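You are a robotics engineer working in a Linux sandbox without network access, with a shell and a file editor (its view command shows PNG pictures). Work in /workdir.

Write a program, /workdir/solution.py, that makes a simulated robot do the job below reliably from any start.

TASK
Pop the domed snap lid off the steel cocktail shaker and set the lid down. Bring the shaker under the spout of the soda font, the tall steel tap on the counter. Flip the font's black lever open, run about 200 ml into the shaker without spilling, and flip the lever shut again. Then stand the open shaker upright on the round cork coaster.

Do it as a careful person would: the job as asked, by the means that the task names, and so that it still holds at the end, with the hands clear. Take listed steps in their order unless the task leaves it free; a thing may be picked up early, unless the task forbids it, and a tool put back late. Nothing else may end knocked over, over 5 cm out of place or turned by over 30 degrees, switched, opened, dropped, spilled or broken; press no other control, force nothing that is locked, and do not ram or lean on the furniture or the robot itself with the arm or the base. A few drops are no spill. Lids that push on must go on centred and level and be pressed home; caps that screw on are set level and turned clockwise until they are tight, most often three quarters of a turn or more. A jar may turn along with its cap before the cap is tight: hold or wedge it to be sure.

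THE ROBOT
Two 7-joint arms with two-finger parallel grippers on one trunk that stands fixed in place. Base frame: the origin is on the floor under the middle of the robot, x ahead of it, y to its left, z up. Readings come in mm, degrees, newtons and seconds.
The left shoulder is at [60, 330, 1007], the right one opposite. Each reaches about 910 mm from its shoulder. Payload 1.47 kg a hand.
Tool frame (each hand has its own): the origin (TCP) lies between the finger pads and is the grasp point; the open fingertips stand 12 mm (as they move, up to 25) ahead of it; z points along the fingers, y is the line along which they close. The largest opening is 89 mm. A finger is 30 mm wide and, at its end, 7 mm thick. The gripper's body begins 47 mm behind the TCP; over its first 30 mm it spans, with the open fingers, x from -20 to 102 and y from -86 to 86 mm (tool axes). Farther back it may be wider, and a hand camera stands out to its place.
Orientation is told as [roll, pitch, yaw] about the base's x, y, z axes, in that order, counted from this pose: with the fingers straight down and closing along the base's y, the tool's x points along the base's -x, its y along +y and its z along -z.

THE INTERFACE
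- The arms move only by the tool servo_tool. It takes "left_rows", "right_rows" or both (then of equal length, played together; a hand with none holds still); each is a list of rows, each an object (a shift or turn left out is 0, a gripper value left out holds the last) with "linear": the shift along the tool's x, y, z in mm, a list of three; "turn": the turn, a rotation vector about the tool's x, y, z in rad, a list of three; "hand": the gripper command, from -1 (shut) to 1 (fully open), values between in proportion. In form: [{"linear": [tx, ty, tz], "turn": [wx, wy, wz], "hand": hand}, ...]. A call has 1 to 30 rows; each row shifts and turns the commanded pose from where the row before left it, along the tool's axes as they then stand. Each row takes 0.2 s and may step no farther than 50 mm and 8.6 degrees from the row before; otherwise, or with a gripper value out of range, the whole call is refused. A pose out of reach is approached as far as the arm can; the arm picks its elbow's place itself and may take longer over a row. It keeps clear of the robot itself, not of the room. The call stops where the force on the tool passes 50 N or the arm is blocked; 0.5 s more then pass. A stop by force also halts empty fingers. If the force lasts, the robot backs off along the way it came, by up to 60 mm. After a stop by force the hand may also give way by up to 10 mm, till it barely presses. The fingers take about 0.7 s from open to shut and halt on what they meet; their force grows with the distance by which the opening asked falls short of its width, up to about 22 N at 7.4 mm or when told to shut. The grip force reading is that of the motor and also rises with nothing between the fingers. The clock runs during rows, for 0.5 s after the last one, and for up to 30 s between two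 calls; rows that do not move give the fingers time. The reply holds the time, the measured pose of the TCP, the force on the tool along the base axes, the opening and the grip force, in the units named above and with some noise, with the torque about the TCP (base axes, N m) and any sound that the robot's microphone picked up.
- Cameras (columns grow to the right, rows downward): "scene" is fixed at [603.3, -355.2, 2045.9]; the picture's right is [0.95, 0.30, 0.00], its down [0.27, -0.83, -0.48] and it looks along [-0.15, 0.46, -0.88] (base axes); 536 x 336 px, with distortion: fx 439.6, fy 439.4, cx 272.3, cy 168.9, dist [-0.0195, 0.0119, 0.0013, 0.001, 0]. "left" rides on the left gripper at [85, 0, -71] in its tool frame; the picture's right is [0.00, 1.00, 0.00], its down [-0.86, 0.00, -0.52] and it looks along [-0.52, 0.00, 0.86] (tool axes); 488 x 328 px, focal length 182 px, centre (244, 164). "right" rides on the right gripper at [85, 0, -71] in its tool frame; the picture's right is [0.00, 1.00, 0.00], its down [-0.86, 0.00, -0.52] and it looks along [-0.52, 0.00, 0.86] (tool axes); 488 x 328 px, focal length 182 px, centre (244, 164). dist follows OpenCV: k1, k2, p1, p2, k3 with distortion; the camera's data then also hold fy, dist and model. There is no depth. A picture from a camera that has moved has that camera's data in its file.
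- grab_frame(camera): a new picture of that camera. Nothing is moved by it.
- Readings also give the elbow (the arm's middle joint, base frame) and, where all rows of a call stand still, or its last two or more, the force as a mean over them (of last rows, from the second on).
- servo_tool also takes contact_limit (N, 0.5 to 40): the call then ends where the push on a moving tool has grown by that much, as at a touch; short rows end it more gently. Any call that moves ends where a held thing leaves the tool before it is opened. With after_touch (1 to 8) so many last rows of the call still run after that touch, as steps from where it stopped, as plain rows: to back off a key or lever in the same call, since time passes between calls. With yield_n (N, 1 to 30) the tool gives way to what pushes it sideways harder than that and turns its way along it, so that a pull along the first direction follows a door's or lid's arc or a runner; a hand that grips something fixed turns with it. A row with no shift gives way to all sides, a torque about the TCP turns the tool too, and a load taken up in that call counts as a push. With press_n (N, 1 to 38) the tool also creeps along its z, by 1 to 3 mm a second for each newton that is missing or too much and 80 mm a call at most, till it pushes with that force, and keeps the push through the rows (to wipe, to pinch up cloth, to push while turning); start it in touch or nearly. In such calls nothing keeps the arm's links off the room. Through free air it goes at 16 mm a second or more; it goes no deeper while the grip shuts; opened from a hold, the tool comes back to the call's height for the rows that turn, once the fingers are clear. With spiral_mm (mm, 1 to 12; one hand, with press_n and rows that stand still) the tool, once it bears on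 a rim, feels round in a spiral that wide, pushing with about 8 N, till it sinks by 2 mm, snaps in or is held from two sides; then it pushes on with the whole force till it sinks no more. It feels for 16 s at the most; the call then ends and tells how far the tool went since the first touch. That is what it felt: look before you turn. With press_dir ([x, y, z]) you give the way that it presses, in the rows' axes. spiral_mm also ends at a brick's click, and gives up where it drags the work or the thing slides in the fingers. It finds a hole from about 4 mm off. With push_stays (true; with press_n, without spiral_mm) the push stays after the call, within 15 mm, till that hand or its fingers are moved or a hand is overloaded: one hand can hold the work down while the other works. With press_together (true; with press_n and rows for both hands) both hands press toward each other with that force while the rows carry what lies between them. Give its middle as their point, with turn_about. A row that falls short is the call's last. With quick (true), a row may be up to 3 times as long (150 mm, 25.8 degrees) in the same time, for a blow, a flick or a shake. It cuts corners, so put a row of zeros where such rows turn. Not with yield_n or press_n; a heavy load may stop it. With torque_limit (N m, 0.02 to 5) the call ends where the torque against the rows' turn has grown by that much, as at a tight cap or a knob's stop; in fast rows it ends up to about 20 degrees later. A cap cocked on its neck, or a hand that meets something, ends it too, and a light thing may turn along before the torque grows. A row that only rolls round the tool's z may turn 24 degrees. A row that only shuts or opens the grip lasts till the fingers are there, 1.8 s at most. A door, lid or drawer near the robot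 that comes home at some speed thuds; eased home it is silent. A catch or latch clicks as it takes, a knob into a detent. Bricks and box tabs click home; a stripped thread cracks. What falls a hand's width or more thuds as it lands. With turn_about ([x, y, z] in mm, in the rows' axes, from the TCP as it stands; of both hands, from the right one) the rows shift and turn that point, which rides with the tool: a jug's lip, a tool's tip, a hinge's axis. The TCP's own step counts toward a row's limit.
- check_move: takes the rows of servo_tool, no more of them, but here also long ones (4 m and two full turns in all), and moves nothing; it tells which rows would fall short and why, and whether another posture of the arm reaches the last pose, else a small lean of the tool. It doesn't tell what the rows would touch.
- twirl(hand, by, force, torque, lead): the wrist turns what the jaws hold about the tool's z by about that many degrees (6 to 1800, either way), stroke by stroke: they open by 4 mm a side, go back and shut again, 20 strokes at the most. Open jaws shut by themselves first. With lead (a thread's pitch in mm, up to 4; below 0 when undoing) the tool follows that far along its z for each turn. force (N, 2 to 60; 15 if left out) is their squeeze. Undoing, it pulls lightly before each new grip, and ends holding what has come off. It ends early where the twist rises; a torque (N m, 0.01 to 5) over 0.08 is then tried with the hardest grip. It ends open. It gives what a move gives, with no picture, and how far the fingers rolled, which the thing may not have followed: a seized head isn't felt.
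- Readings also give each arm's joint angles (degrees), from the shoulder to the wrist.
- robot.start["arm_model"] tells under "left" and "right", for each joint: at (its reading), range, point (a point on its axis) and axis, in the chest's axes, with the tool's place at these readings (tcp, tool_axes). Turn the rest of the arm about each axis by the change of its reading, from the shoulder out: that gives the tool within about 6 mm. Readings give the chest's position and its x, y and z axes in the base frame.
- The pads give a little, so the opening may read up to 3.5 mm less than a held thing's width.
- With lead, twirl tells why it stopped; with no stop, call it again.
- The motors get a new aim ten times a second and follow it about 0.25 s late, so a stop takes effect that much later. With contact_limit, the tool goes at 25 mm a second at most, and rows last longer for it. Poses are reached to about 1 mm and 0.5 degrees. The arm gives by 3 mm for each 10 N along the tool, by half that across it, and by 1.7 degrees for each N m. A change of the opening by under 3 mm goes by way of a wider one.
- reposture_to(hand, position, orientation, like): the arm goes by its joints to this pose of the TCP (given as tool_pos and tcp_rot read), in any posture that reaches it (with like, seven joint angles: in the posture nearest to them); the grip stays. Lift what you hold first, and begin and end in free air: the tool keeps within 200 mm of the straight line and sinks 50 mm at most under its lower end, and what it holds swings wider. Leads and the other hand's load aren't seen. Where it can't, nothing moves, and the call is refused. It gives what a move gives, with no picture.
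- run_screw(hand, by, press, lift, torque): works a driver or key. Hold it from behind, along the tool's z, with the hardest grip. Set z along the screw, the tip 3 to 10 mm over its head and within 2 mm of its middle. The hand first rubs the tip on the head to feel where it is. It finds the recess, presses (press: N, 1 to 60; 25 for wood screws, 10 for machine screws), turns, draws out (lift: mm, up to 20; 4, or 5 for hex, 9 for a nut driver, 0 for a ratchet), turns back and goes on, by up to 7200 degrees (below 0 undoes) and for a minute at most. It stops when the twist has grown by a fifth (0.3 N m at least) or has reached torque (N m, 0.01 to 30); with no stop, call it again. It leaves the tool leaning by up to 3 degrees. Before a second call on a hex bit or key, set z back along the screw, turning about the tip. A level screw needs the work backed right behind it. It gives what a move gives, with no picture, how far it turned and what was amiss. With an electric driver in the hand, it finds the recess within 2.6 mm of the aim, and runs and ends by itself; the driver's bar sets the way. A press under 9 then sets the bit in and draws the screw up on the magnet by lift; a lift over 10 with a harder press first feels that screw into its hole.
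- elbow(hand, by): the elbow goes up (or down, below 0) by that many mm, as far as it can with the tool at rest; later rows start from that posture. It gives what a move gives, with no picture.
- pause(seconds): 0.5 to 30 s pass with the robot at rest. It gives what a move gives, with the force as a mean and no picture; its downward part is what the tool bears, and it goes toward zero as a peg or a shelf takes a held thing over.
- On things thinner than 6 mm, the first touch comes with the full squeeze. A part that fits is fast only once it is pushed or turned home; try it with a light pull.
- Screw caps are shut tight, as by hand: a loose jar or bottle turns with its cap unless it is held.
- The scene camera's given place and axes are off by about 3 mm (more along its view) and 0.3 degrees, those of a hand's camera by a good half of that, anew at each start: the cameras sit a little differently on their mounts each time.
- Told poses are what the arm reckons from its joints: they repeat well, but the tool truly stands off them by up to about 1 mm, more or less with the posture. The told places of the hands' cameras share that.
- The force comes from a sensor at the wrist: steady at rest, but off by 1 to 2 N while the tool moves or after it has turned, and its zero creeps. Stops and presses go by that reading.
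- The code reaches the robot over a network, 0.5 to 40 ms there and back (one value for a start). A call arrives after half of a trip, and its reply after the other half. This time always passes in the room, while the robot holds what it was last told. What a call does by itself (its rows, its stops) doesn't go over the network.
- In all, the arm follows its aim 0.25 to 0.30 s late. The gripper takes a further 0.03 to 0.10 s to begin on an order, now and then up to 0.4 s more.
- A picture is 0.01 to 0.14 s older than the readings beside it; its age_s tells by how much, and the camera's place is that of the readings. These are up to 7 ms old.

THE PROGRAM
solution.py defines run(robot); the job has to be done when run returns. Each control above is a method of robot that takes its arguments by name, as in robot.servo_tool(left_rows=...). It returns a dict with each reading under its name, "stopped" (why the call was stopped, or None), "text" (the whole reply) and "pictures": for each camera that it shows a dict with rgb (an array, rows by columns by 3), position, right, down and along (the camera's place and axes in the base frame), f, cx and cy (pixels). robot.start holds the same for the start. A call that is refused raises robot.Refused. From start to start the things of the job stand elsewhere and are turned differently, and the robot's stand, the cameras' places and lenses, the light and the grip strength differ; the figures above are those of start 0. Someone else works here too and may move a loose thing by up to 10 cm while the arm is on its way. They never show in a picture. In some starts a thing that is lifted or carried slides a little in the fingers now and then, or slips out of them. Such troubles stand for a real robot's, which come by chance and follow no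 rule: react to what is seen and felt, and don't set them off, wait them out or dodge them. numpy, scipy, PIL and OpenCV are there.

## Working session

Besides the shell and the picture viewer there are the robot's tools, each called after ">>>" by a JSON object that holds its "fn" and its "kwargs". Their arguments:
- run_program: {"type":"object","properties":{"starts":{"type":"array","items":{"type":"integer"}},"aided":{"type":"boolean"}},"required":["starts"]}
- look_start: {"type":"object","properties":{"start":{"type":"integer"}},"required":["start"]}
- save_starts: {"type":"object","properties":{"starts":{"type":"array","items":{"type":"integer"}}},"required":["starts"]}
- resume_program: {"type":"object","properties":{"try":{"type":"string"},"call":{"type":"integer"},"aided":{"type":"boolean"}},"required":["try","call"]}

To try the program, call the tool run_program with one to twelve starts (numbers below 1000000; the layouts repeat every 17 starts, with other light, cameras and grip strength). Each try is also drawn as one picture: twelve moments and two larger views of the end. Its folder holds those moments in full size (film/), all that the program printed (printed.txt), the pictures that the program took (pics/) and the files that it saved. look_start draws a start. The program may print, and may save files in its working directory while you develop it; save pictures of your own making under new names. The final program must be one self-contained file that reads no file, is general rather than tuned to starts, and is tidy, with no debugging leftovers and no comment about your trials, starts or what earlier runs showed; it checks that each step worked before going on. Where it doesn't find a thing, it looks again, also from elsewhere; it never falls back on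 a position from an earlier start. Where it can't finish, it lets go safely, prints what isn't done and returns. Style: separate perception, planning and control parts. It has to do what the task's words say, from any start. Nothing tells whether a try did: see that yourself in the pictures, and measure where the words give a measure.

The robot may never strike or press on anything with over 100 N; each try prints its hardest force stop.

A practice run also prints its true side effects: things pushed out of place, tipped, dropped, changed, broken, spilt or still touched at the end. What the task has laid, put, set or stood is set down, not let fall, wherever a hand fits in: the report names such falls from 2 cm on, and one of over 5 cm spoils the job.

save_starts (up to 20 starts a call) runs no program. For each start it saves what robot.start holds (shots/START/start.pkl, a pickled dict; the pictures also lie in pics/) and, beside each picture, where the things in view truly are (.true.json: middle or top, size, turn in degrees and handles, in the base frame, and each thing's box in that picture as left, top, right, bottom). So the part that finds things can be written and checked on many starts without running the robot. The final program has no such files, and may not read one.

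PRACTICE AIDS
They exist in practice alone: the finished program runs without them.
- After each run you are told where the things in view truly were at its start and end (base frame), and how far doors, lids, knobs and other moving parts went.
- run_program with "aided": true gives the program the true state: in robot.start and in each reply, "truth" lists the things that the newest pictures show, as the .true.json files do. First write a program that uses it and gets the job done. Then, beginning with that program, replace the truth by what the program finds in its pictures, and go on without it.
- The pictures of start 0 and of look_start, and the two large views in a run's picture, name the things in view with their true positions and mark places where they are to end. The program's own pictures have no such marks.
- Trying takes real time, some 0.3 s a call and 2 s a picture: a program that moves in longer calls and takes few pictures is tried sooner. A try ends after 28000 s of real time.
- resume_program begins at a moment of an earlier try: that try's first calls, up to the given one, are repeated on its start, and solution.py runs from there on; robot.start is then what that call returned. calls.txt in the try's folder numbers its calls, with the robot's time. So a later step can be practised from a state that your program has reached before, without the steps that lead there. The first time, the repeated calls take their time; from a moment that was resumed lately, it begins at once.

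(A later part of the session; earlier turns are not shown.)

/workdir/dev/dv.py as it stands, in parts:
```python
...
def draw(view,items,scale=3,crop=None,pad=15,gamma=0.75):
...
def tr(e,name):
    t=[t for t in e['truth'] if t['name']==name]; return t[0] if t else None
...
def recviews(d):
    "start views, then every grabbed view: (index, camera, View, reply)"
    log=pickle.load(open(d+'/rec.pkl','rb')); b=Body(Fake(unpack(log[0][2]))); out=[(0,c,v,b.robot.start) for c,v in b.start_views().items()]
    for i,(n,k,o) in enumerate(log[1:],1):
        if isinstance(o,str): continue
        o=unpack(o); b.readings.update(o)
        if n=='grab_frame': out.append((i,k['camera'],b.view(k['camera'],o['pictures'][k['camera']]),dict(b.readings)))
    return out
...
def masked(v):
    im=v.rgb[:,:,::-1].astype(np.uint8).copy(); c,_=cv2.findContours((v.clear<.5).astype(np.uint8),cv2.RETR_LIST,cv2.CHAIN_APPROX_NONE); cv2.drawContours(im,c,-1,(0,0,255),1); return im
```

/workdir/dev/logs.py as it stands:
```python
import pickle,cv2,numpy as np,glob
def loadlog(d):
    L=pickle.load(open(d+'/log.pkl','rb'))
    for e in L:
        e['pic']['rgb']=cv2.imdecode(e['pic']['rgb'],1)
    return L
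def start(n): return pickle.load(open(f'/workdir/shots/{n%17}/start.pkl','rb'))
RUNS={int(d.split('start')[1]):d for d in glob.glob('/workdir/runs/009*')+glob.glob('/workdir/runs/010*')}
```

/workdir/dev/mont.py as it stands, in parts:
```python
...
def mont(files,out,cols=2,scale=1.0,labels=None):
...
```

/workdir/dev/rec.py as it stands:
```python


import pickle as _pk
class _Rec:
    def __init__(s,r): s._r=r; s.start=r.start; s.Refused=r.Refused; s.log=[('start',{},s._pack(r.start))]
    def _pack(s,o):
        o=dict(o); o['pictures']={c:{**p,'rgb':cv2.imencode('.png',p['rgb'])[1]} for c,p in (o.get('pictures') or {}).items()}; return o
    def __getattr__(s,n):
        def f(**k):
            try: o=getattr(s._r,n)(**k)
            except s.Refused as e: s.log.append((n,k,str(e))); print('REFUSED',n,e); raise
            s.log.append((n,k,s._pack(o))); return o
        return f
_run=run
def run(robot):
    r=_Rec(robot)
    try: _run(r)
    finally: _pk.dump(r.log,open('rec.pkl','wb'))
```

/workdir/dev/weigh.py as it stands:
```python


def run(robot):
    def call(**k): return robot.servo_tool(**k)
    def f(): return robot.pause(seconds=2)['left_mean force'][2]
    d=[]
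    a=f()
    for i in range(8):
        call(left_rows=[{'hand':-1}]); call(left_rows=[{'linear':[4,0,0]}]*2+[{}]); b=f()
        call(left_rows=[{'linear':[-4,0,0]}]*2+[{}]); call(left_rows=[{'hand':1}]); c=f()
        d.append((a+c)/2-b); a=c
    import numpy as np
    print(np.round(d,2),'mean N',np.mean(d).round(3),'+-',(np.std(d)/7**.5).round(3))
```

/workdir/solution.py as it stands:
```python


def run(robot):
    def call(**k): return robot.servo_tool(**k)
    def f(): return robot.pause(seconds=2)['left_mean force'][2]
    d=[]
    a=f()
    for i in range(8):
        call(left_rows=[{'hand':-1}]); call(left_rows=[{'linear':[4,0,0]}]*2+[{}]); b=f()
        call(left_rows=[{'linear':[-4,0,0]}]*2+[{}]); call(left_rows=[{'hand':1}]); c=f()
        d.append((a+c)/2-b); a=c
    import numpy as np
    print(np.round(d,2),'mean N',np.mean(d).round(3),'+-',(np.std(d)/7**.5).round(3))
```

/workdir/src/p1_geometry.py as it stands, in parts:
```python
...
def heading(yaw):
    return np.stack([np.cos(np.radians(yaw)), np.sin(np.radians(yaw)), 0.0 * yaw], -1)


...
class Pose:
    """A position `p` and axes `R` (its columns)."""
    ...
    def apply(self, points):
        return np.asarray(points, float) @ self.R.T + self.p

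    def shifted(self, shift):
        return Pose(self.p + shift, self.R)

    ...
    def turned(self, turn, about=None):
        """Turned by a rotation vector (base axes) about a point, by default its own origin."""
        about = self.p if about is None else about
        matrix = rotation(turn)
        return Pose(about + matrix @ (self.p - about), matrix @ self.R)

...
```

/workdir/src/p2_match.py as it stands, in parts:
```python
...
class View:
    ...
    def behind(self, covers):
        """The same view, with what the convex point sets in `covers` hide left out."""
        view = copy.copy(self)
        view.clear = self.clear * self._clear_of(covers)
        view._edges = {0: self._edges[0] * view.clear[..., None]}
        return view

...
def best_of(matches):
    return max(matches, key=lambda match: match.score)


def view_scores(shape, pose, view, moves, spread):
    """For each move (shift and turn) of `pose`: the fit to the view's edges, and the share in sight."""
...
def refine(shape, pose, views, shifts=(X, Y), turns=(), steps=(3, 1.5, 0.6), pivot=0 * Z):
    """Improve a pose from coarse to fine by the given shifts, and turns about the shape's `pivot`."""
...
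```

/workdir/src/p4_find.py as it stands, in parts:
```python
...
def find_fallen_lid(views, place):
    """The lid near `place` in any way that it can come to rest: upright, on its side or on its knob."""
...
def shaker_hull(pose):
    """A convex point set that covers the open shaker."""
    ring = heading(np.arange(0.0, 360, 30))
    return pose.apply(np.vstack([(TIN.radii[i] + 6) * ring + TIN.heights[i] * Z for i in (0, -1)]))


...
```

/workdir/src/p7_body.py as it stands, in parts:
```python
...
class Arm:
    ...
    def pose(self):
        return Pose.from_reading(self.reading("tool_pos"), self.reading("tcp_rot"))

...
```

```bash
cd /workdir; sed -i 's/\[4,0,0\]/[8,0,0]/; s/\[-4,0,0\]/[-8,0,0]/; s/^    d=\[\]/    d=[]; call(left_rows=[{"linear":[2,0,0]},{}])/' dev/weigh.py; cp dev/weigh.py solution.py; sed -n '30,200p' runs/013_start5/trace.txt | cut -c1-170
```

```text
  holding_yaw([710.0, -121.5, 900.7],20.0,[110.8, 36.2, -108.5, 160.2, 108.7, 112.9, -142.6]) -> -64.8  #41-41 t61 w76.3/88.7
  lift() -> None  #41-43 t64 w76.3/88.7
    inspect() -> None  #41-42 t61 w76.3/88.7
      see_shaker() -> P([-68.2, -0.5, 9.3] z[1.0, 0.0, -0.09])  #41-42 t61 w76.3/88.7
        find_in_hand(View,P([359.1, 71.3, 968.5] z[0.07, -0.99, -0.09]),76.3) -> M(P([359.9, 68.0, 899.7] z[-0.0, 0.0, 1.0]),0.63)  #42-42 t61 w76.3/88.7
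  carry([646.1, 14.2, 900.7],-64.8) -> None  #43-57 t88 w76.3/88.7
  lift() -> None  #57-61 t90 w74.8/88.7
    inspect() -> None  #57-58 t88 w76.3/88.7
      see_shaker() -> P([-68.3, -0.8, 8.9] z[1.0, -0.0, -0.08])  #57-58 t88 w76.3/88.7
        find_in_hand(View,P([643.8, 16.1, 999.4] z[0.42, -0.9, -0.09]),76.3) -> M(P([645.6, 13.8, 930.6] z[0.0, -0.0, 1.0]),0.55)  #58-58 t88 w76.3/88.7
    inspect() -> None  #59-60 t89 w74.8/88.7
      see_shaker() -> P([-61.3, -2.2, 8.6] z[0.99, 0.0, -0.1])  #59-60 t89 w74.8/88.7
        find_in_hand(View,P([642.6, 15.9, 999.6] z[0.42, -0.9, -0.08]),74.8) -> M(P([646.4, 13.6, 937.8] z[-0.01, 0.02, 1.0]),0.55)  #60-60 t89 w74.8/88.7
  centre_under_spout(-64.8) -> None  #63-70 t101 w74.8/88.7
    carry([710.0, -121.5, 900.7],-64.8) -> None  #63-69 t101 w74.8/88.7
    inspect() -> None  #69-70 t101 w74.8/88.7
      see_shaker() -> P([-61.6, -1.5, 10.1] z[0.99, -0.0, -0.11])  #69-70 t101 w74.8/88.7
        find_in_hand(View,P([706.4, -121.3, 992.6] z[0.42, -0.9, -0.1]),74.8) -> M(P([709.4, -124.1, 930.3] z[-0.01, 0.01, 1.0]),0.58)  #70-70 t101 w74.8/88.7
fill() -> None  #70-83 t146 w74.8/88.7
  take_lever() -> None  #70-73 t109 w74.8/22.8
  weigh(12) -> 193.8  #73-74 t122 w74.8/22.8
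  run_soda(200.0,193.8) -> 208.8  #74-78 t130 w74.8/22.8
    flip(0,39.5) -> 123.7  #74-75 t124 w74.8/22.8
    weigh(2.0) -> 268.3  #75-76 t126 w74.8/22.8
    weigh(1.0) -> 331.5  #76-77 t128 w74.8/22.8
    flip(39.5,-1.5) -> 129.5  #77-78 t130 w74.8/22.8
  weigh(12) -> 356.0  #78-79 t142 w74.8/22.8
  leave_lever() -> None  #79-81 t146 w74.8/88.7
  see_lever_shut() -> None  #81-83 t146 w74.8/88.7
    lever_angle(P([710.0, -121.5, 900.7] z[0.0, 0.0, 1.0]),[View,View]) -> 1.0  #83-83 t146 w74.8/88.7
serve() -> None  #83-118 t198 w88.7/88.7
  lift() -> None  #83-85 t147 w74.8/88.7
    inspect() -> None  #83-84 t146 w74.8/88.7
      see_shaker() -> P([-61.6, -0.8, 9.0] z[0.99, -0.0, -0.1])  #83-84 t146 w74.8/88.7
        find_in_hand(View,P([706.4, -121.0, 992.6] z[0.42, -0.9, -0.1]),74.8) -> M(P([708.3, -123.1, 930.5] z[-0.0, 0.0, 1.0]),0.59)  #84-84 t146 w74.8/88.7
  carry([646.1, 14.2, 900.7],-64.8) -> None  #85-92 t159 w74.8/88.7
  go(P([345.4, -257.1, 1190.7] z[-0.08, 0.7, -0.71])) -> None  #92-93 t162 w74.8/88.7
  sight_coaster() -> [330.5, -131.5, 900.7]  #93-94 t162 w74.8/88.7
    find_coaster([View],[Grid]) -> M(P([330.5, -131.5, 900.7] z[0.0, 0.0, 1.0]),0.78)  #94-94 t162 w74.8/88.7
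  holding_yaw([330.5, -131.5, 900.7],55.0,[73.9, 46.7, -71.5, 117.2, 138.7, 87.4, -121.3]) -> -114.6  #94-94 t162 w74.8/88.7
  carry([330.5, -131.5, 900.7],-114.6) -> None  #94-108 t187 w74.8/88.7
  lift() -> None  #108-110 t188 w74.8/88.7
    inspect() -> None  #108-109 t187 w74.8/88.7
      see_shaker() -> P([-61.8, -1.3, 8.6] z[0.99, -0.0, -0.11])  #108-109 t187 w74.8/88.7
        find_in_hand(View,P([330.1, -128.4, 993.9] z[-0.41, -0.91, -0.1]),74.8) -> M(P([330.1, -131.0, 931.5] z[0.01, 0.01, 1.0]),0.55)  #109-109 t187 w74.8/88.7
  sight_coaster() -> [331.0, -129.0, 900.7]  #110-111 t188 w74.8/88.7
    find_coaster([View],[Grid]) -> M(P([331.0, -129.0, 900.7] z[0.0, 0.0, 1.0]),0.67)  #111-111 t188 w74.8/88.7
  put_down([331.0, -129.0, 906.7]) -> True  #111-113 t193 w88.7/88.7
    STOP left stopped in row 16 (left hand): the force on the tool changed by as much as was asked; the commanded  at P([329.1, -127.6, 968.2] z[-0.41, -0.9, -0.11]) F[0.
  back_off() -> None  #113-114 t195 w88.7/88.7
  find_near(Shape,[328.8, -129.5, 906.7],[View,View],140.0) -> M(P([329.4, -130.4, 906.7] z[0.0, 0.0, 1.0]),0.44)  #116-116 t195 w88.7/88.7
  sight_coaster() -> [329.5, -128.5, 900.7]  #116-117 t195 w88.7/88.7
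    find_coaster([View],[Grid]) -> M(P([329.5, -128.5, 900.7] z[0.0, 0.0, 1.0]),0.47)  #117-117 t195 w88.7/88.7
```

>>> {"fn": "resume_program", "kwargs": {"try": "013_start5", "call": 113, "aided": true}}

```text
start 5: the program ran to its end; ended at 279 s after 50 calls; force stops 0; side effects: none; picture: runs/017_start5/film.png
truly, at the start (base frame, mm): cocktail shaker middle [360.0, 70.0, 975.0], turned -90.0 degrees; coaster middle [330.0, -130.0, 903.0], turned -90.0 degrees; yellow-banded cup middle [490.0, 350.0, 941.0], turned -90.0 degrees; shaker lid middle [360.0, 70.0, 1069.0], turned -90.0 degrees; green-banded cup middle [515.0, 470.0, 941.0], turned -90.0 degrees; muddler middle [485.0, 200.0, 914.0], turned -82.0 degrees; red-banded cup middle [500.0, 600.0, 941.0], turned -90.0 degrees; blue-banded cup middle [630.0, 530.0, 941.0], turned -90.0 degrees; lid middle [840.0, 280.0, 1118.0], turned -98.0 degrees; lid middle [840.0, 410.0, 1129.0], turned -85.0 degrees
truly, at the end (base frame, mm): cocktail shaker middle [326.0, -134.0, 981.0], turned -115.0 degrees; coaster middle [333.0, -131.0, 903.0], turned -89.0 degrees; shaker lid middle [265.0, -19.0, 929.0], turned -80.0 degrees; guest card middle [470.0, -200.0, 900.0], turned 17.0 degrees; guest card middle [500.0, -100.0, 900.0], turned 8.0 degrees; guest card middle [480.0, 0.0, 900.0], turned -1.0 degrees; muddler middle [485.0, 200.0, 914.0], turned -82.0 degrees; drip tray grate middle [710.0, -120.0, 911.0], turned -90.0 degrees; soda font drip tray middle [710.0, -120.0, 909.0], turned -90.0 degrees; soda font lever middle [765.0, -120.0, 1246.0], turned to 0.0 degrees (shut 0.0, open 40.0)
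truly, parts that move: soda font lever turns from 0 (shut) to 40 (open) degrees: 0 at the start, 0 to 0 on the way, 0 at the end
[4.17 4.16 4.16 3.94 4.03 3.92 0.14 4.06] mean N 3.572 +- 0.491
```

```bash
cd /workdir; cat > dev/w5.py <<'E'
exec(open('/workdir/dev/dv.py').read())
ims=[]
for i,c,v,o in recviews('runs/013_start13'):
    if i in(35,37,39,40):
        ims.append(cv2.resize(masked(v),None,fx=1.6,fy=1.6,interpolation=cv2.INTER_CUBIC)); print(tr(o,'shaker lid'))
mont(ims,'view/m.png',2,1)
E
python3 dev/w5.py
```

```text
{'name': 'shaker lid', 'centre': [324.0, -24.0, 932.0], 'size': [98.0, 98.0, 59.0], 'yaw': 45.0, 'tilt': 125, 'foot_top_z': [870.0, 994.0]}
{'name': 'shaker lid', 'centre': [324.0, -24.0, 932.0], 'size': [98.0, 98.0, 59.0], 'yaw': 45.0, 'tilt': 125, 'foot_top_z': [870.0, 994.0]}
{'name': 'shaker lid', 'centre': [324.0, -24.0, 932.0], 'size': [98.0, 98.0, 59.0], 'yaw': 45.0, 'tilt': 125, 'foot_top_z': [870.0, 994.0]}
{'name': 'shaker lid', 'centre': [324.0, -24.0, 932.0], 'size': [98.0, 98.0, 59.0], 'yaw': 45.0, 'tilt': 125, 'foot_top_z': [870.0, 994.0]}
```

View /workdir/view/m.png

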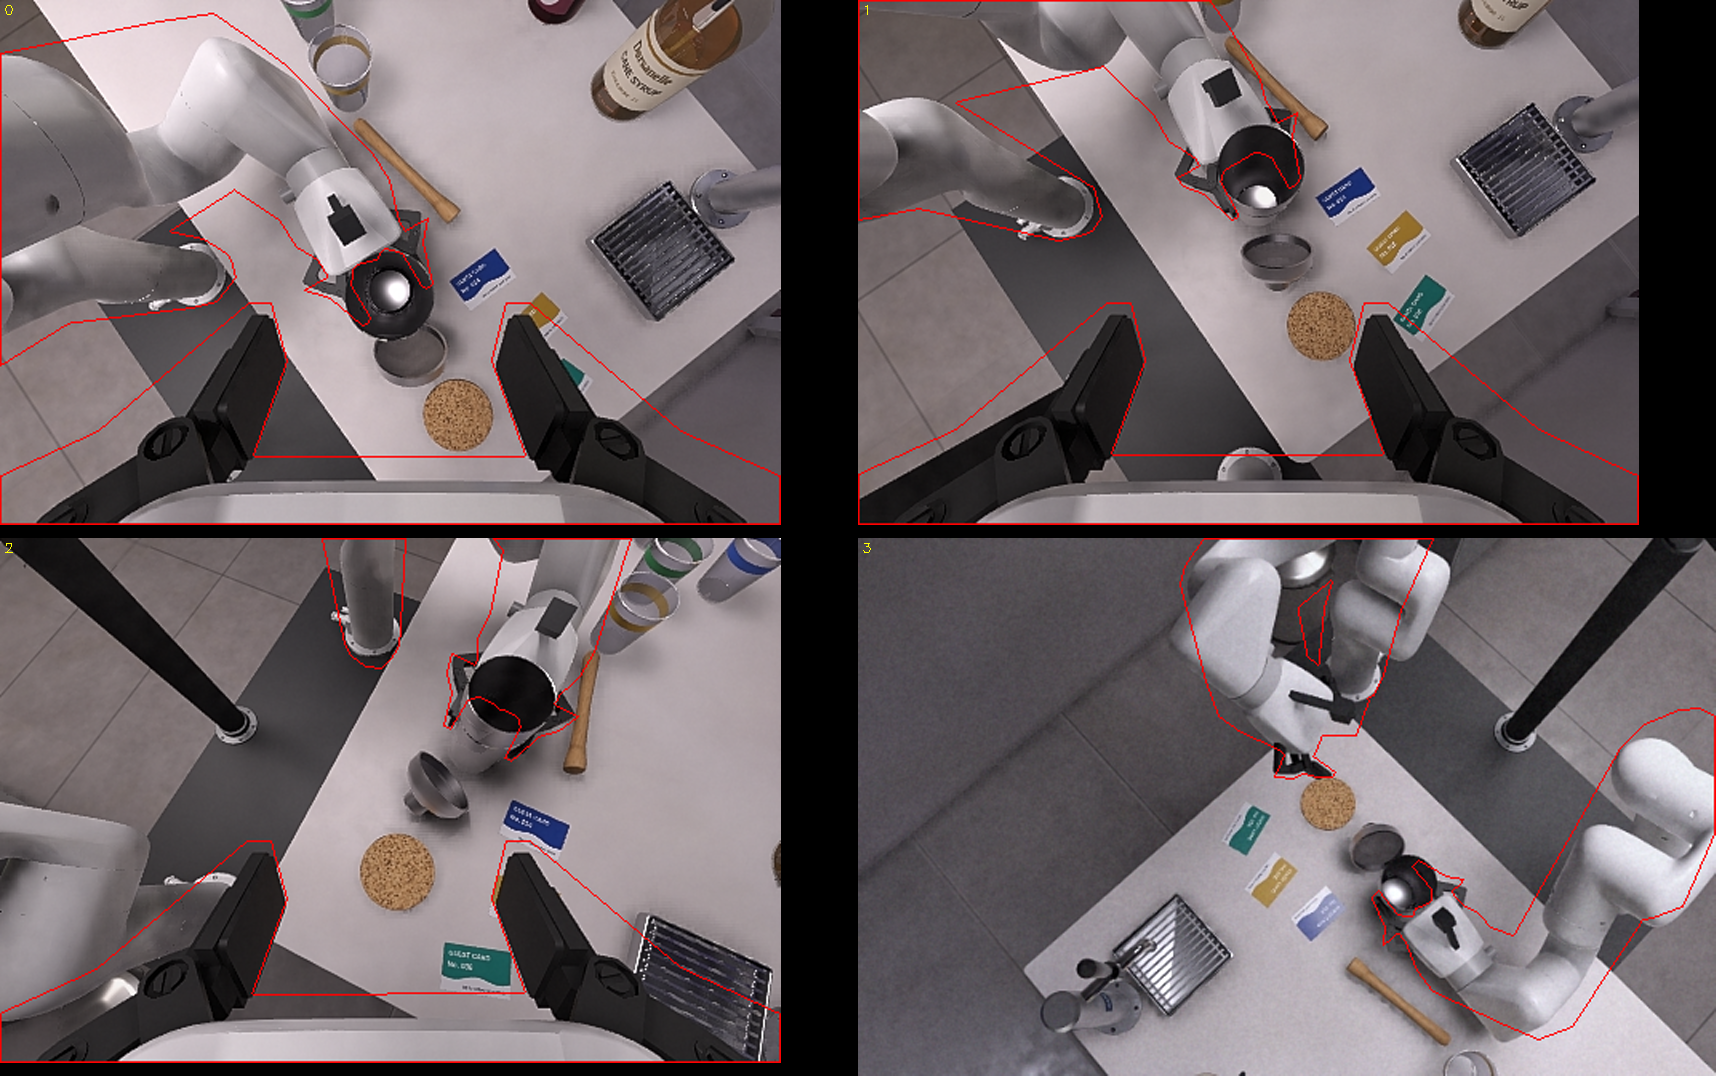

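```bash
cd /workdir; cat > dev/w5.py <<'E'
exec(open('/workdir/dev/dv.py').read())
np.set_printoptions(suppress=True,precision=2,linewidth=200); ims=[]
ring=heading(np.arange(0.,360,30))
V=[v.behind([shaker_hull(Pose([359,70,902.])),np.array([330,-130,902])+55*ring]) for i,c,v,o in recviews('runs/013_start13') if i in(35,37,39,40)]
m=find_fallen_lid(V,np.array([272,-28,902.])); print(m.pose.p,m.pose.z,m.score)
best=[]
for yaw in range(0,360,30):
    rest=Pose(0*Z).turned(125*Y).turned(yaw*Z); rest=rest.shifted(np.array([324,-24,932])-29.5*rest.z)
    best.append(refine(LID,rest,V,turns=[2*Z],pivot=30*Z))
t=best_of(best); print(t.pose.apply(29.5*Z),t.pose.z,t.score,[round(b.score,2) for b in best])
for v in V:
    print(view_scores(LID,m.pose,v,np.zeros((1,6)),1).T,view_scores(LID,t.pose,v,np.zeros((1,6)),1).T)
ims=[draw(v,[(LID,p)],crop=(400,400),pad=15) for p in(m.pose,t.pose) for v in V]
mont(ims,'view/m.png',4,1)
E
python3 dev/w5.py
```

```text
[383.5  66.4 961. ] [ 0.  0. -1.] 0.5870722605354091
[325.81 -24.7  932.  ] [-0.41 -0.71 -0.57] 0.4840563503723601 [0.17, 0.19, 0.22, 0.18, 0.15, 0.17, 0.15, 0.48, 0.48, 0.48, 0.14, 0.14]
[[0.14 0.24]] [[0.39 0.78]]
[[0.19 0.31]] [[0.38 1.  ]]
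[[0.23 0.39]] [[0.49 1.  ]]
[[0.21 0.51]] [[0.31 0.87]]
```

View /workdir/view/m.png

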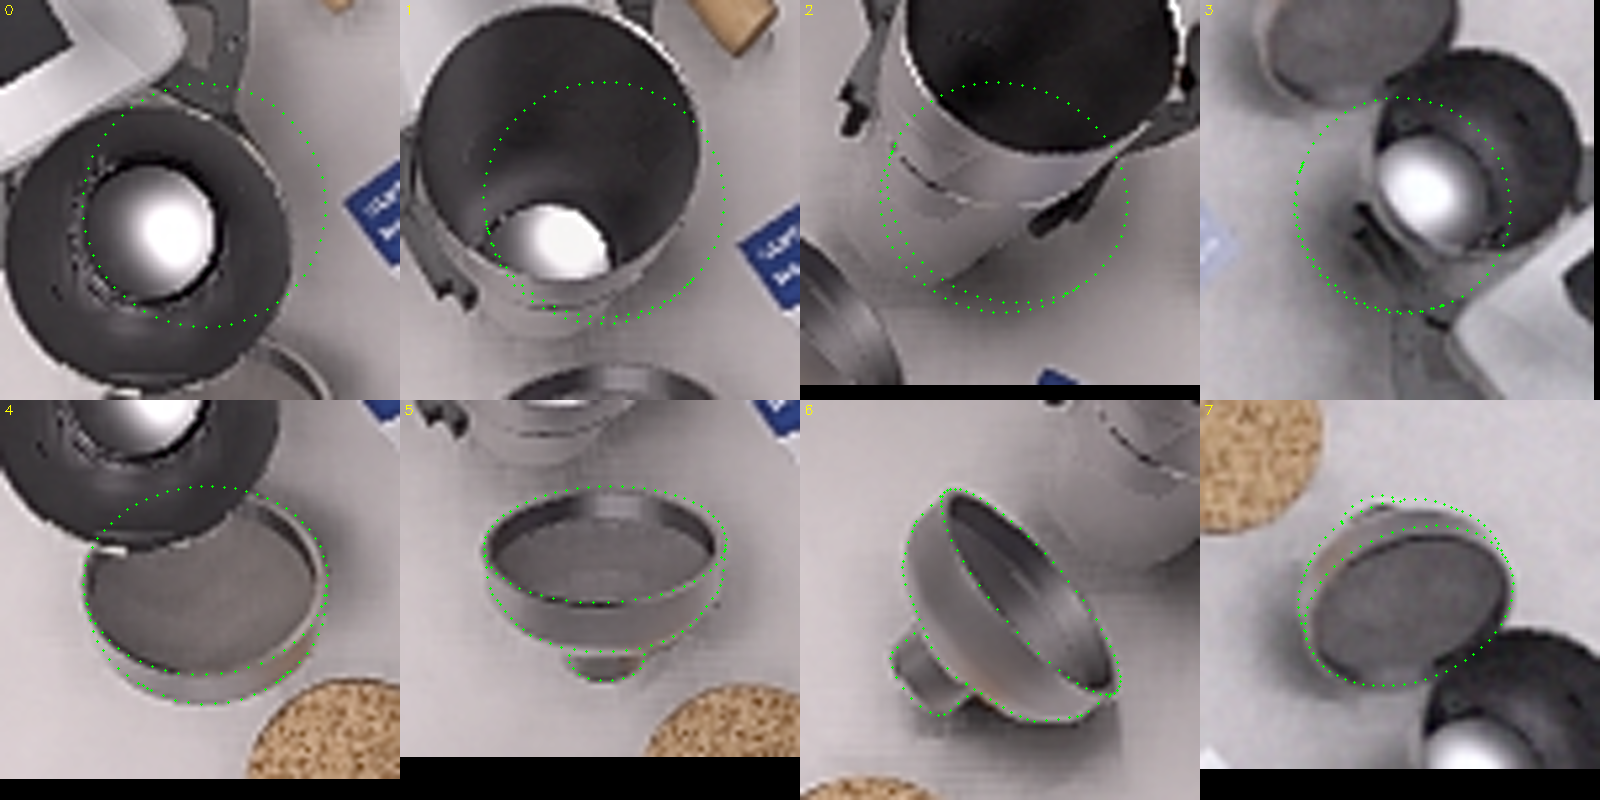

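```bash
cd /workdir && ls -la . src dev runs | head -120 && cat dev/mk.sh && wc -l src/*
```

```text
.:
total 44
drwxr-xr-x 10 agent agent 4096 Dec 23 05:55 .
drwxr-xr-x 22 root  root  4096 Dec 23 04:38 ..
drwxr-xr-x  2 agent agent 4096 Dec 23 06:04 __pycache__
drwxr-xr-x  2 agent agent 4096 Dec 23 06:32 dev
drwxr-xr-x  2 agent agent 4096 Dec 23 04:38 pics
drwxr-xr-x 41 agent agent 4096 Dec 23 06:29 runs
drwxr-xr-x 19 agent agent 4096 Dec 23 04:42 shots
-rw-r--r--  1 agent agent  536 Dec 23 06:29 solution.py
drwxr-xr-x  2 agent agent 4096 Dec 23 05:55 src
drwxr-xr-x  3 agent agent 4096 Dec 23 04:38 start0
drwxr-xr-x  2 agent agent 4096 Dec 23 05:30 view

dev:
total 168
drwxr-xr-x  2 agent agent 4096 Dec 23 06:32 .
drwxr-xr-x 10 agent agent 4096 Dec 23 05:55 ..
-rw-r--r--  1 agent agent  865 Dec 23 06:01 calls.py
-rw-r--r--  1 agent agent 1536 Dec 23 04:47 cam.py
-rw-r--r--  1 agent agent 2482 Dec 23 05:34 dv.py
-rw-r--r--  1 agent agent  754 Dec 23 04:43 e1.py
-rw-r--r--  1 agent agent 1016 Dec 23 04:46 e2.py
-rw-r--r--  1 agent agent  938 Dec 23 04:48 e3.py
-rw-r--r--  1 agent agent 1532 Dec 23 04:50 e4.py
-rw-r--r--  1 agent agent  967 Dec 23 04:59 e5.py
-rw-r--r--  1 agent agent 5751 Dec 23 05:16 e6.py
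-rw-r--r--  1 agent agent  398 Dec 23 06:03 ed.py
-rw-r--r--  1 agent agent 3166 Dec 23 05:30 fitshape.py
-rw-r--r--  1 agent agent  323 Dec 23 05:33 g1.py
-rw-r--r--  1 agent agent 1226 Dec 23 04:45 k1.py
-rw-r--r--  1 agent agent  906 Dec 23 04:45 k2.py
-rw-r--r--  1 agent agent  960 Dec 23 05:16 k3.py
-rw-r--r--  1 agent agent  911 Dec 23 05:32 k4.py
-rw-r--r--  1 agent agent 5492 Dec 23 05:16 lib.py
-rw-r--r--  1 agent agent  366 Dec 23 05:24 logs.py
-rwxr-xr-x  1 agent agent  195 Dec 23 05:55 mk.sh
-rw-r--r--  1 agent agent  794 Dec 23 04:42 mont.py
-rw-r--r--  1 agent agent  656 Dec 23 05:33 rec.py
-rw-r--r--  1 agent agent 1949 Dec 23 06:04 trace.py
-rw-r--r--  1 agent agent  367 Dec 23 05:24 v1.py
-rw-r--r--  1 agent agent 1643 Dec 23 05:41 v10.py
-rw-r--r--  1 agent agent  903 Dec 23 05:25 v2.py
-rw-r--r--  1 agent agent  486 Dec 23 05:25 v3.py
-rw-r--r--  1 agent agent  494 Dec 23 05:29 v4.py
-rw-r--r--  1 agent agent  196 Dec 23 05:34 v5.py
-rw-r--r--  1 agent agent  862 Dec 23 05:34 v6.py
-rw-r--r--  1 agent agent  822 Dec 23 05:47 v7.py
-rw-r--r--  1 agent agent  685 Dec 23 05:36 v8.py
-rw-r--r--  1 agent agent 1036 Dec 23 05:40 v9.py
-rw-r--r--  1 agent agent  325 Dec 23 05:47 w1.py
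-rw-r--r--  1 agent agent 1705 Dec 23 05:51 w2.py
-rw-r--r--  1 agent agent  895 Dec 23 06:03 w3.py
-rw-r--r--  1 agent agent  841 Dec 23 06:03 w4.py
-rw-r--r--  1 agent agent  887 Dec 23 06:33 w5.py
-rw-r--r--  1 agent agent  536 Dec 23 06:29 weigh.py

runs:
total 164
drwxr-xr-x 41 agent agent 4096 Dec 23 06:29 .
drwxr-xr-x 10 agent agent 4096 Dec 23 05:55 ..
drwxr-xr-x  3 agent agent 4096 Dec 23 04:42 002_start1
drwxr-xr-x  4 agent agent 4096 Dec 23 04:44 003_start0
drwxr-xr-x  4 agent agent 4096 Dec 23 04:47 004_start0
drwxr-xr-x  4 agent agent 4096 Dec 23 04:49 005_start0
drwxr-xr-x  4 agent agent 4096 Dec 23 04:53 006_start0
drwxr-xr-x  4 agent agent 4096 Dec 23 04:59 007_start0
drwxr-xr-x  4 agent agent 4096 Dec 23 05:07 008_start0
drwxr-xr-x  4 agent agent 4096 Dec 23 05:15 009_start3
drwxr-xr-x  4 agent agent 4096 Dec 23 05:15 009_start4
drwxr-xr-x  4 agent agent 4096 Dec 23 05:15 009_start6
drwxr-xr-x  4 agent agent 4096 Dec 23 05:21 010_start1
drwxr-xr-x  4 agent agent 4096 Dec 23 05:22 010_start10
drwxr-xr-x  4 agent agent 4096 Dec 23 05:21 010_start11
drwxr-xr-x  4 agent agent 4096 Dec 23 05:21 010_start12
drwxr-xr-x  4 agent agent 4096 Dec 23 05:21 010_start13
drwxr-xr-x  4 agent agent 4096 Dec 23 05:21 010_start14
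drwxr-xr-x  4 agent agent 4096 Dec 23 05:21 010_start15
drwxr-xr-x  4 agent agent 4096 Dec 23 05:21 010_start2
drwxr-xr-x  4 agent agent 4096 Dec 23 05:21 010_start5
drwxr-xr-x  4 agent agent 4096 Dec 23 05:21 010_start7
drwxr-xr-x  4 agent agent 4096 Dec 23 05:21 010_start8
drwxr-xr-x  4 agent agent 4096 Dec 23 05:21 010_start9
drwxr-xr-x  4 agent agent 4096 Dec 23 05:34 011_start11
drwxr-xr-x  4 agent agent 4096 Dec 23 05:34 011_start12
drwxr-xr-x  4 agent agent 4096 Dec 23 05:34 011_start13
drwxr-xr-x  4 agent agent 4096 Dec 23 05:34 011_start16
drwxr-xr-x  4 agent agent 4096 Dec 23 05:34 011_start4
drwxr-xr-x  4 agent agent 4096 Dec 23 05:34 011_start7
drwxr-xr-x  4 agent agent 4096 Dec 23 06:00 012_start0
drwxr-xr-x  4 agent agent 4096 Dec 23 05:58 012_start8
drwxr-xr-x  4 agent agent 4096 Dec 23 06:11 013_start10
drwxr-xr-x  4 agent agent 4096 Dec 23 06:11 013_start13
drwxr-xr-x  4 agent agent 4096 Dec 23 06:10 013_start4
drwxr-xr-x  4 agent agent 4096 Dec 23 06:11 013_start5
drwxr-xr-x  4 agent agent 4096 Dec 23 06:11 013_start8
drwxr-xr-x  3 agent agent 4096 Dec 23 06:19 014_start5
drwxr-xr-x  3 agent agent 4096 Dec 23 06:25 015_start0
drwxr-xr-x  4 agent agent 4096 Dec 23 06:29 016_start5
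drwxr-xr-x  3 agent agent 4096 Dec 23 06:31 017_start5

src:
total 92
drwxr-xr-x  2 agent agent  4096 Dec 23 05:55 .
drwxr-xr-x 10 agent agent  4096 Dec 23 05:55 ..
-rw-r--r--  1 agent agent   685 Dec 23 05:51 p0_head.py
-rw-r--r--  1 agent agent  3630 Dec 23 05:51 p1_geometry.py
-rw-r--r--  1 agent agent 12544 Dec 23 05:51 p2_match.py
-rw-r--r--  1 agent agent  2079 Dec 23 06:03 p3_things.py
-rw-r--r--  1 agent agent 10928 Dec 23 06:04 p4_find.py
-rw-r--r--  1 agent agent  3199 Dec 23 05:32 p5_kin.py
-rw-r--r--  1 agent agent  8144 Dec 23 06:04 p6_plan.py
-rw-r--r--  1 agent agent  6440 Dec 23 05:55 p7_body.py
-rw-r--r--  1 agent agent  9866 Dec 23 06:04 p8_hands.py
-rw-r--r--  1 agent agent 10908 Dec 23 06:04 p9_job.py
#!/bin/bash
cd /workdir
if [ "$1" = final ]; then cat src/p*.py > solution.py; else cat src/p*.py dev/rec.py dev/trace.py > solution.py; fi
python3 -m py_compile solution.py && wc -l solution.py
   23 src/p0_head.py
  109 src/p1_geometry.py
  259 src/p2_match.py
   37 src/p3_things.py
  232 src/p4_find.py
   63 src/p5_kin.py
  143 src/p6_plan.py
  151 src/p7_body.py
  218 src/p8_hands.py
  239 src/p9_job.py
 1474 total
```

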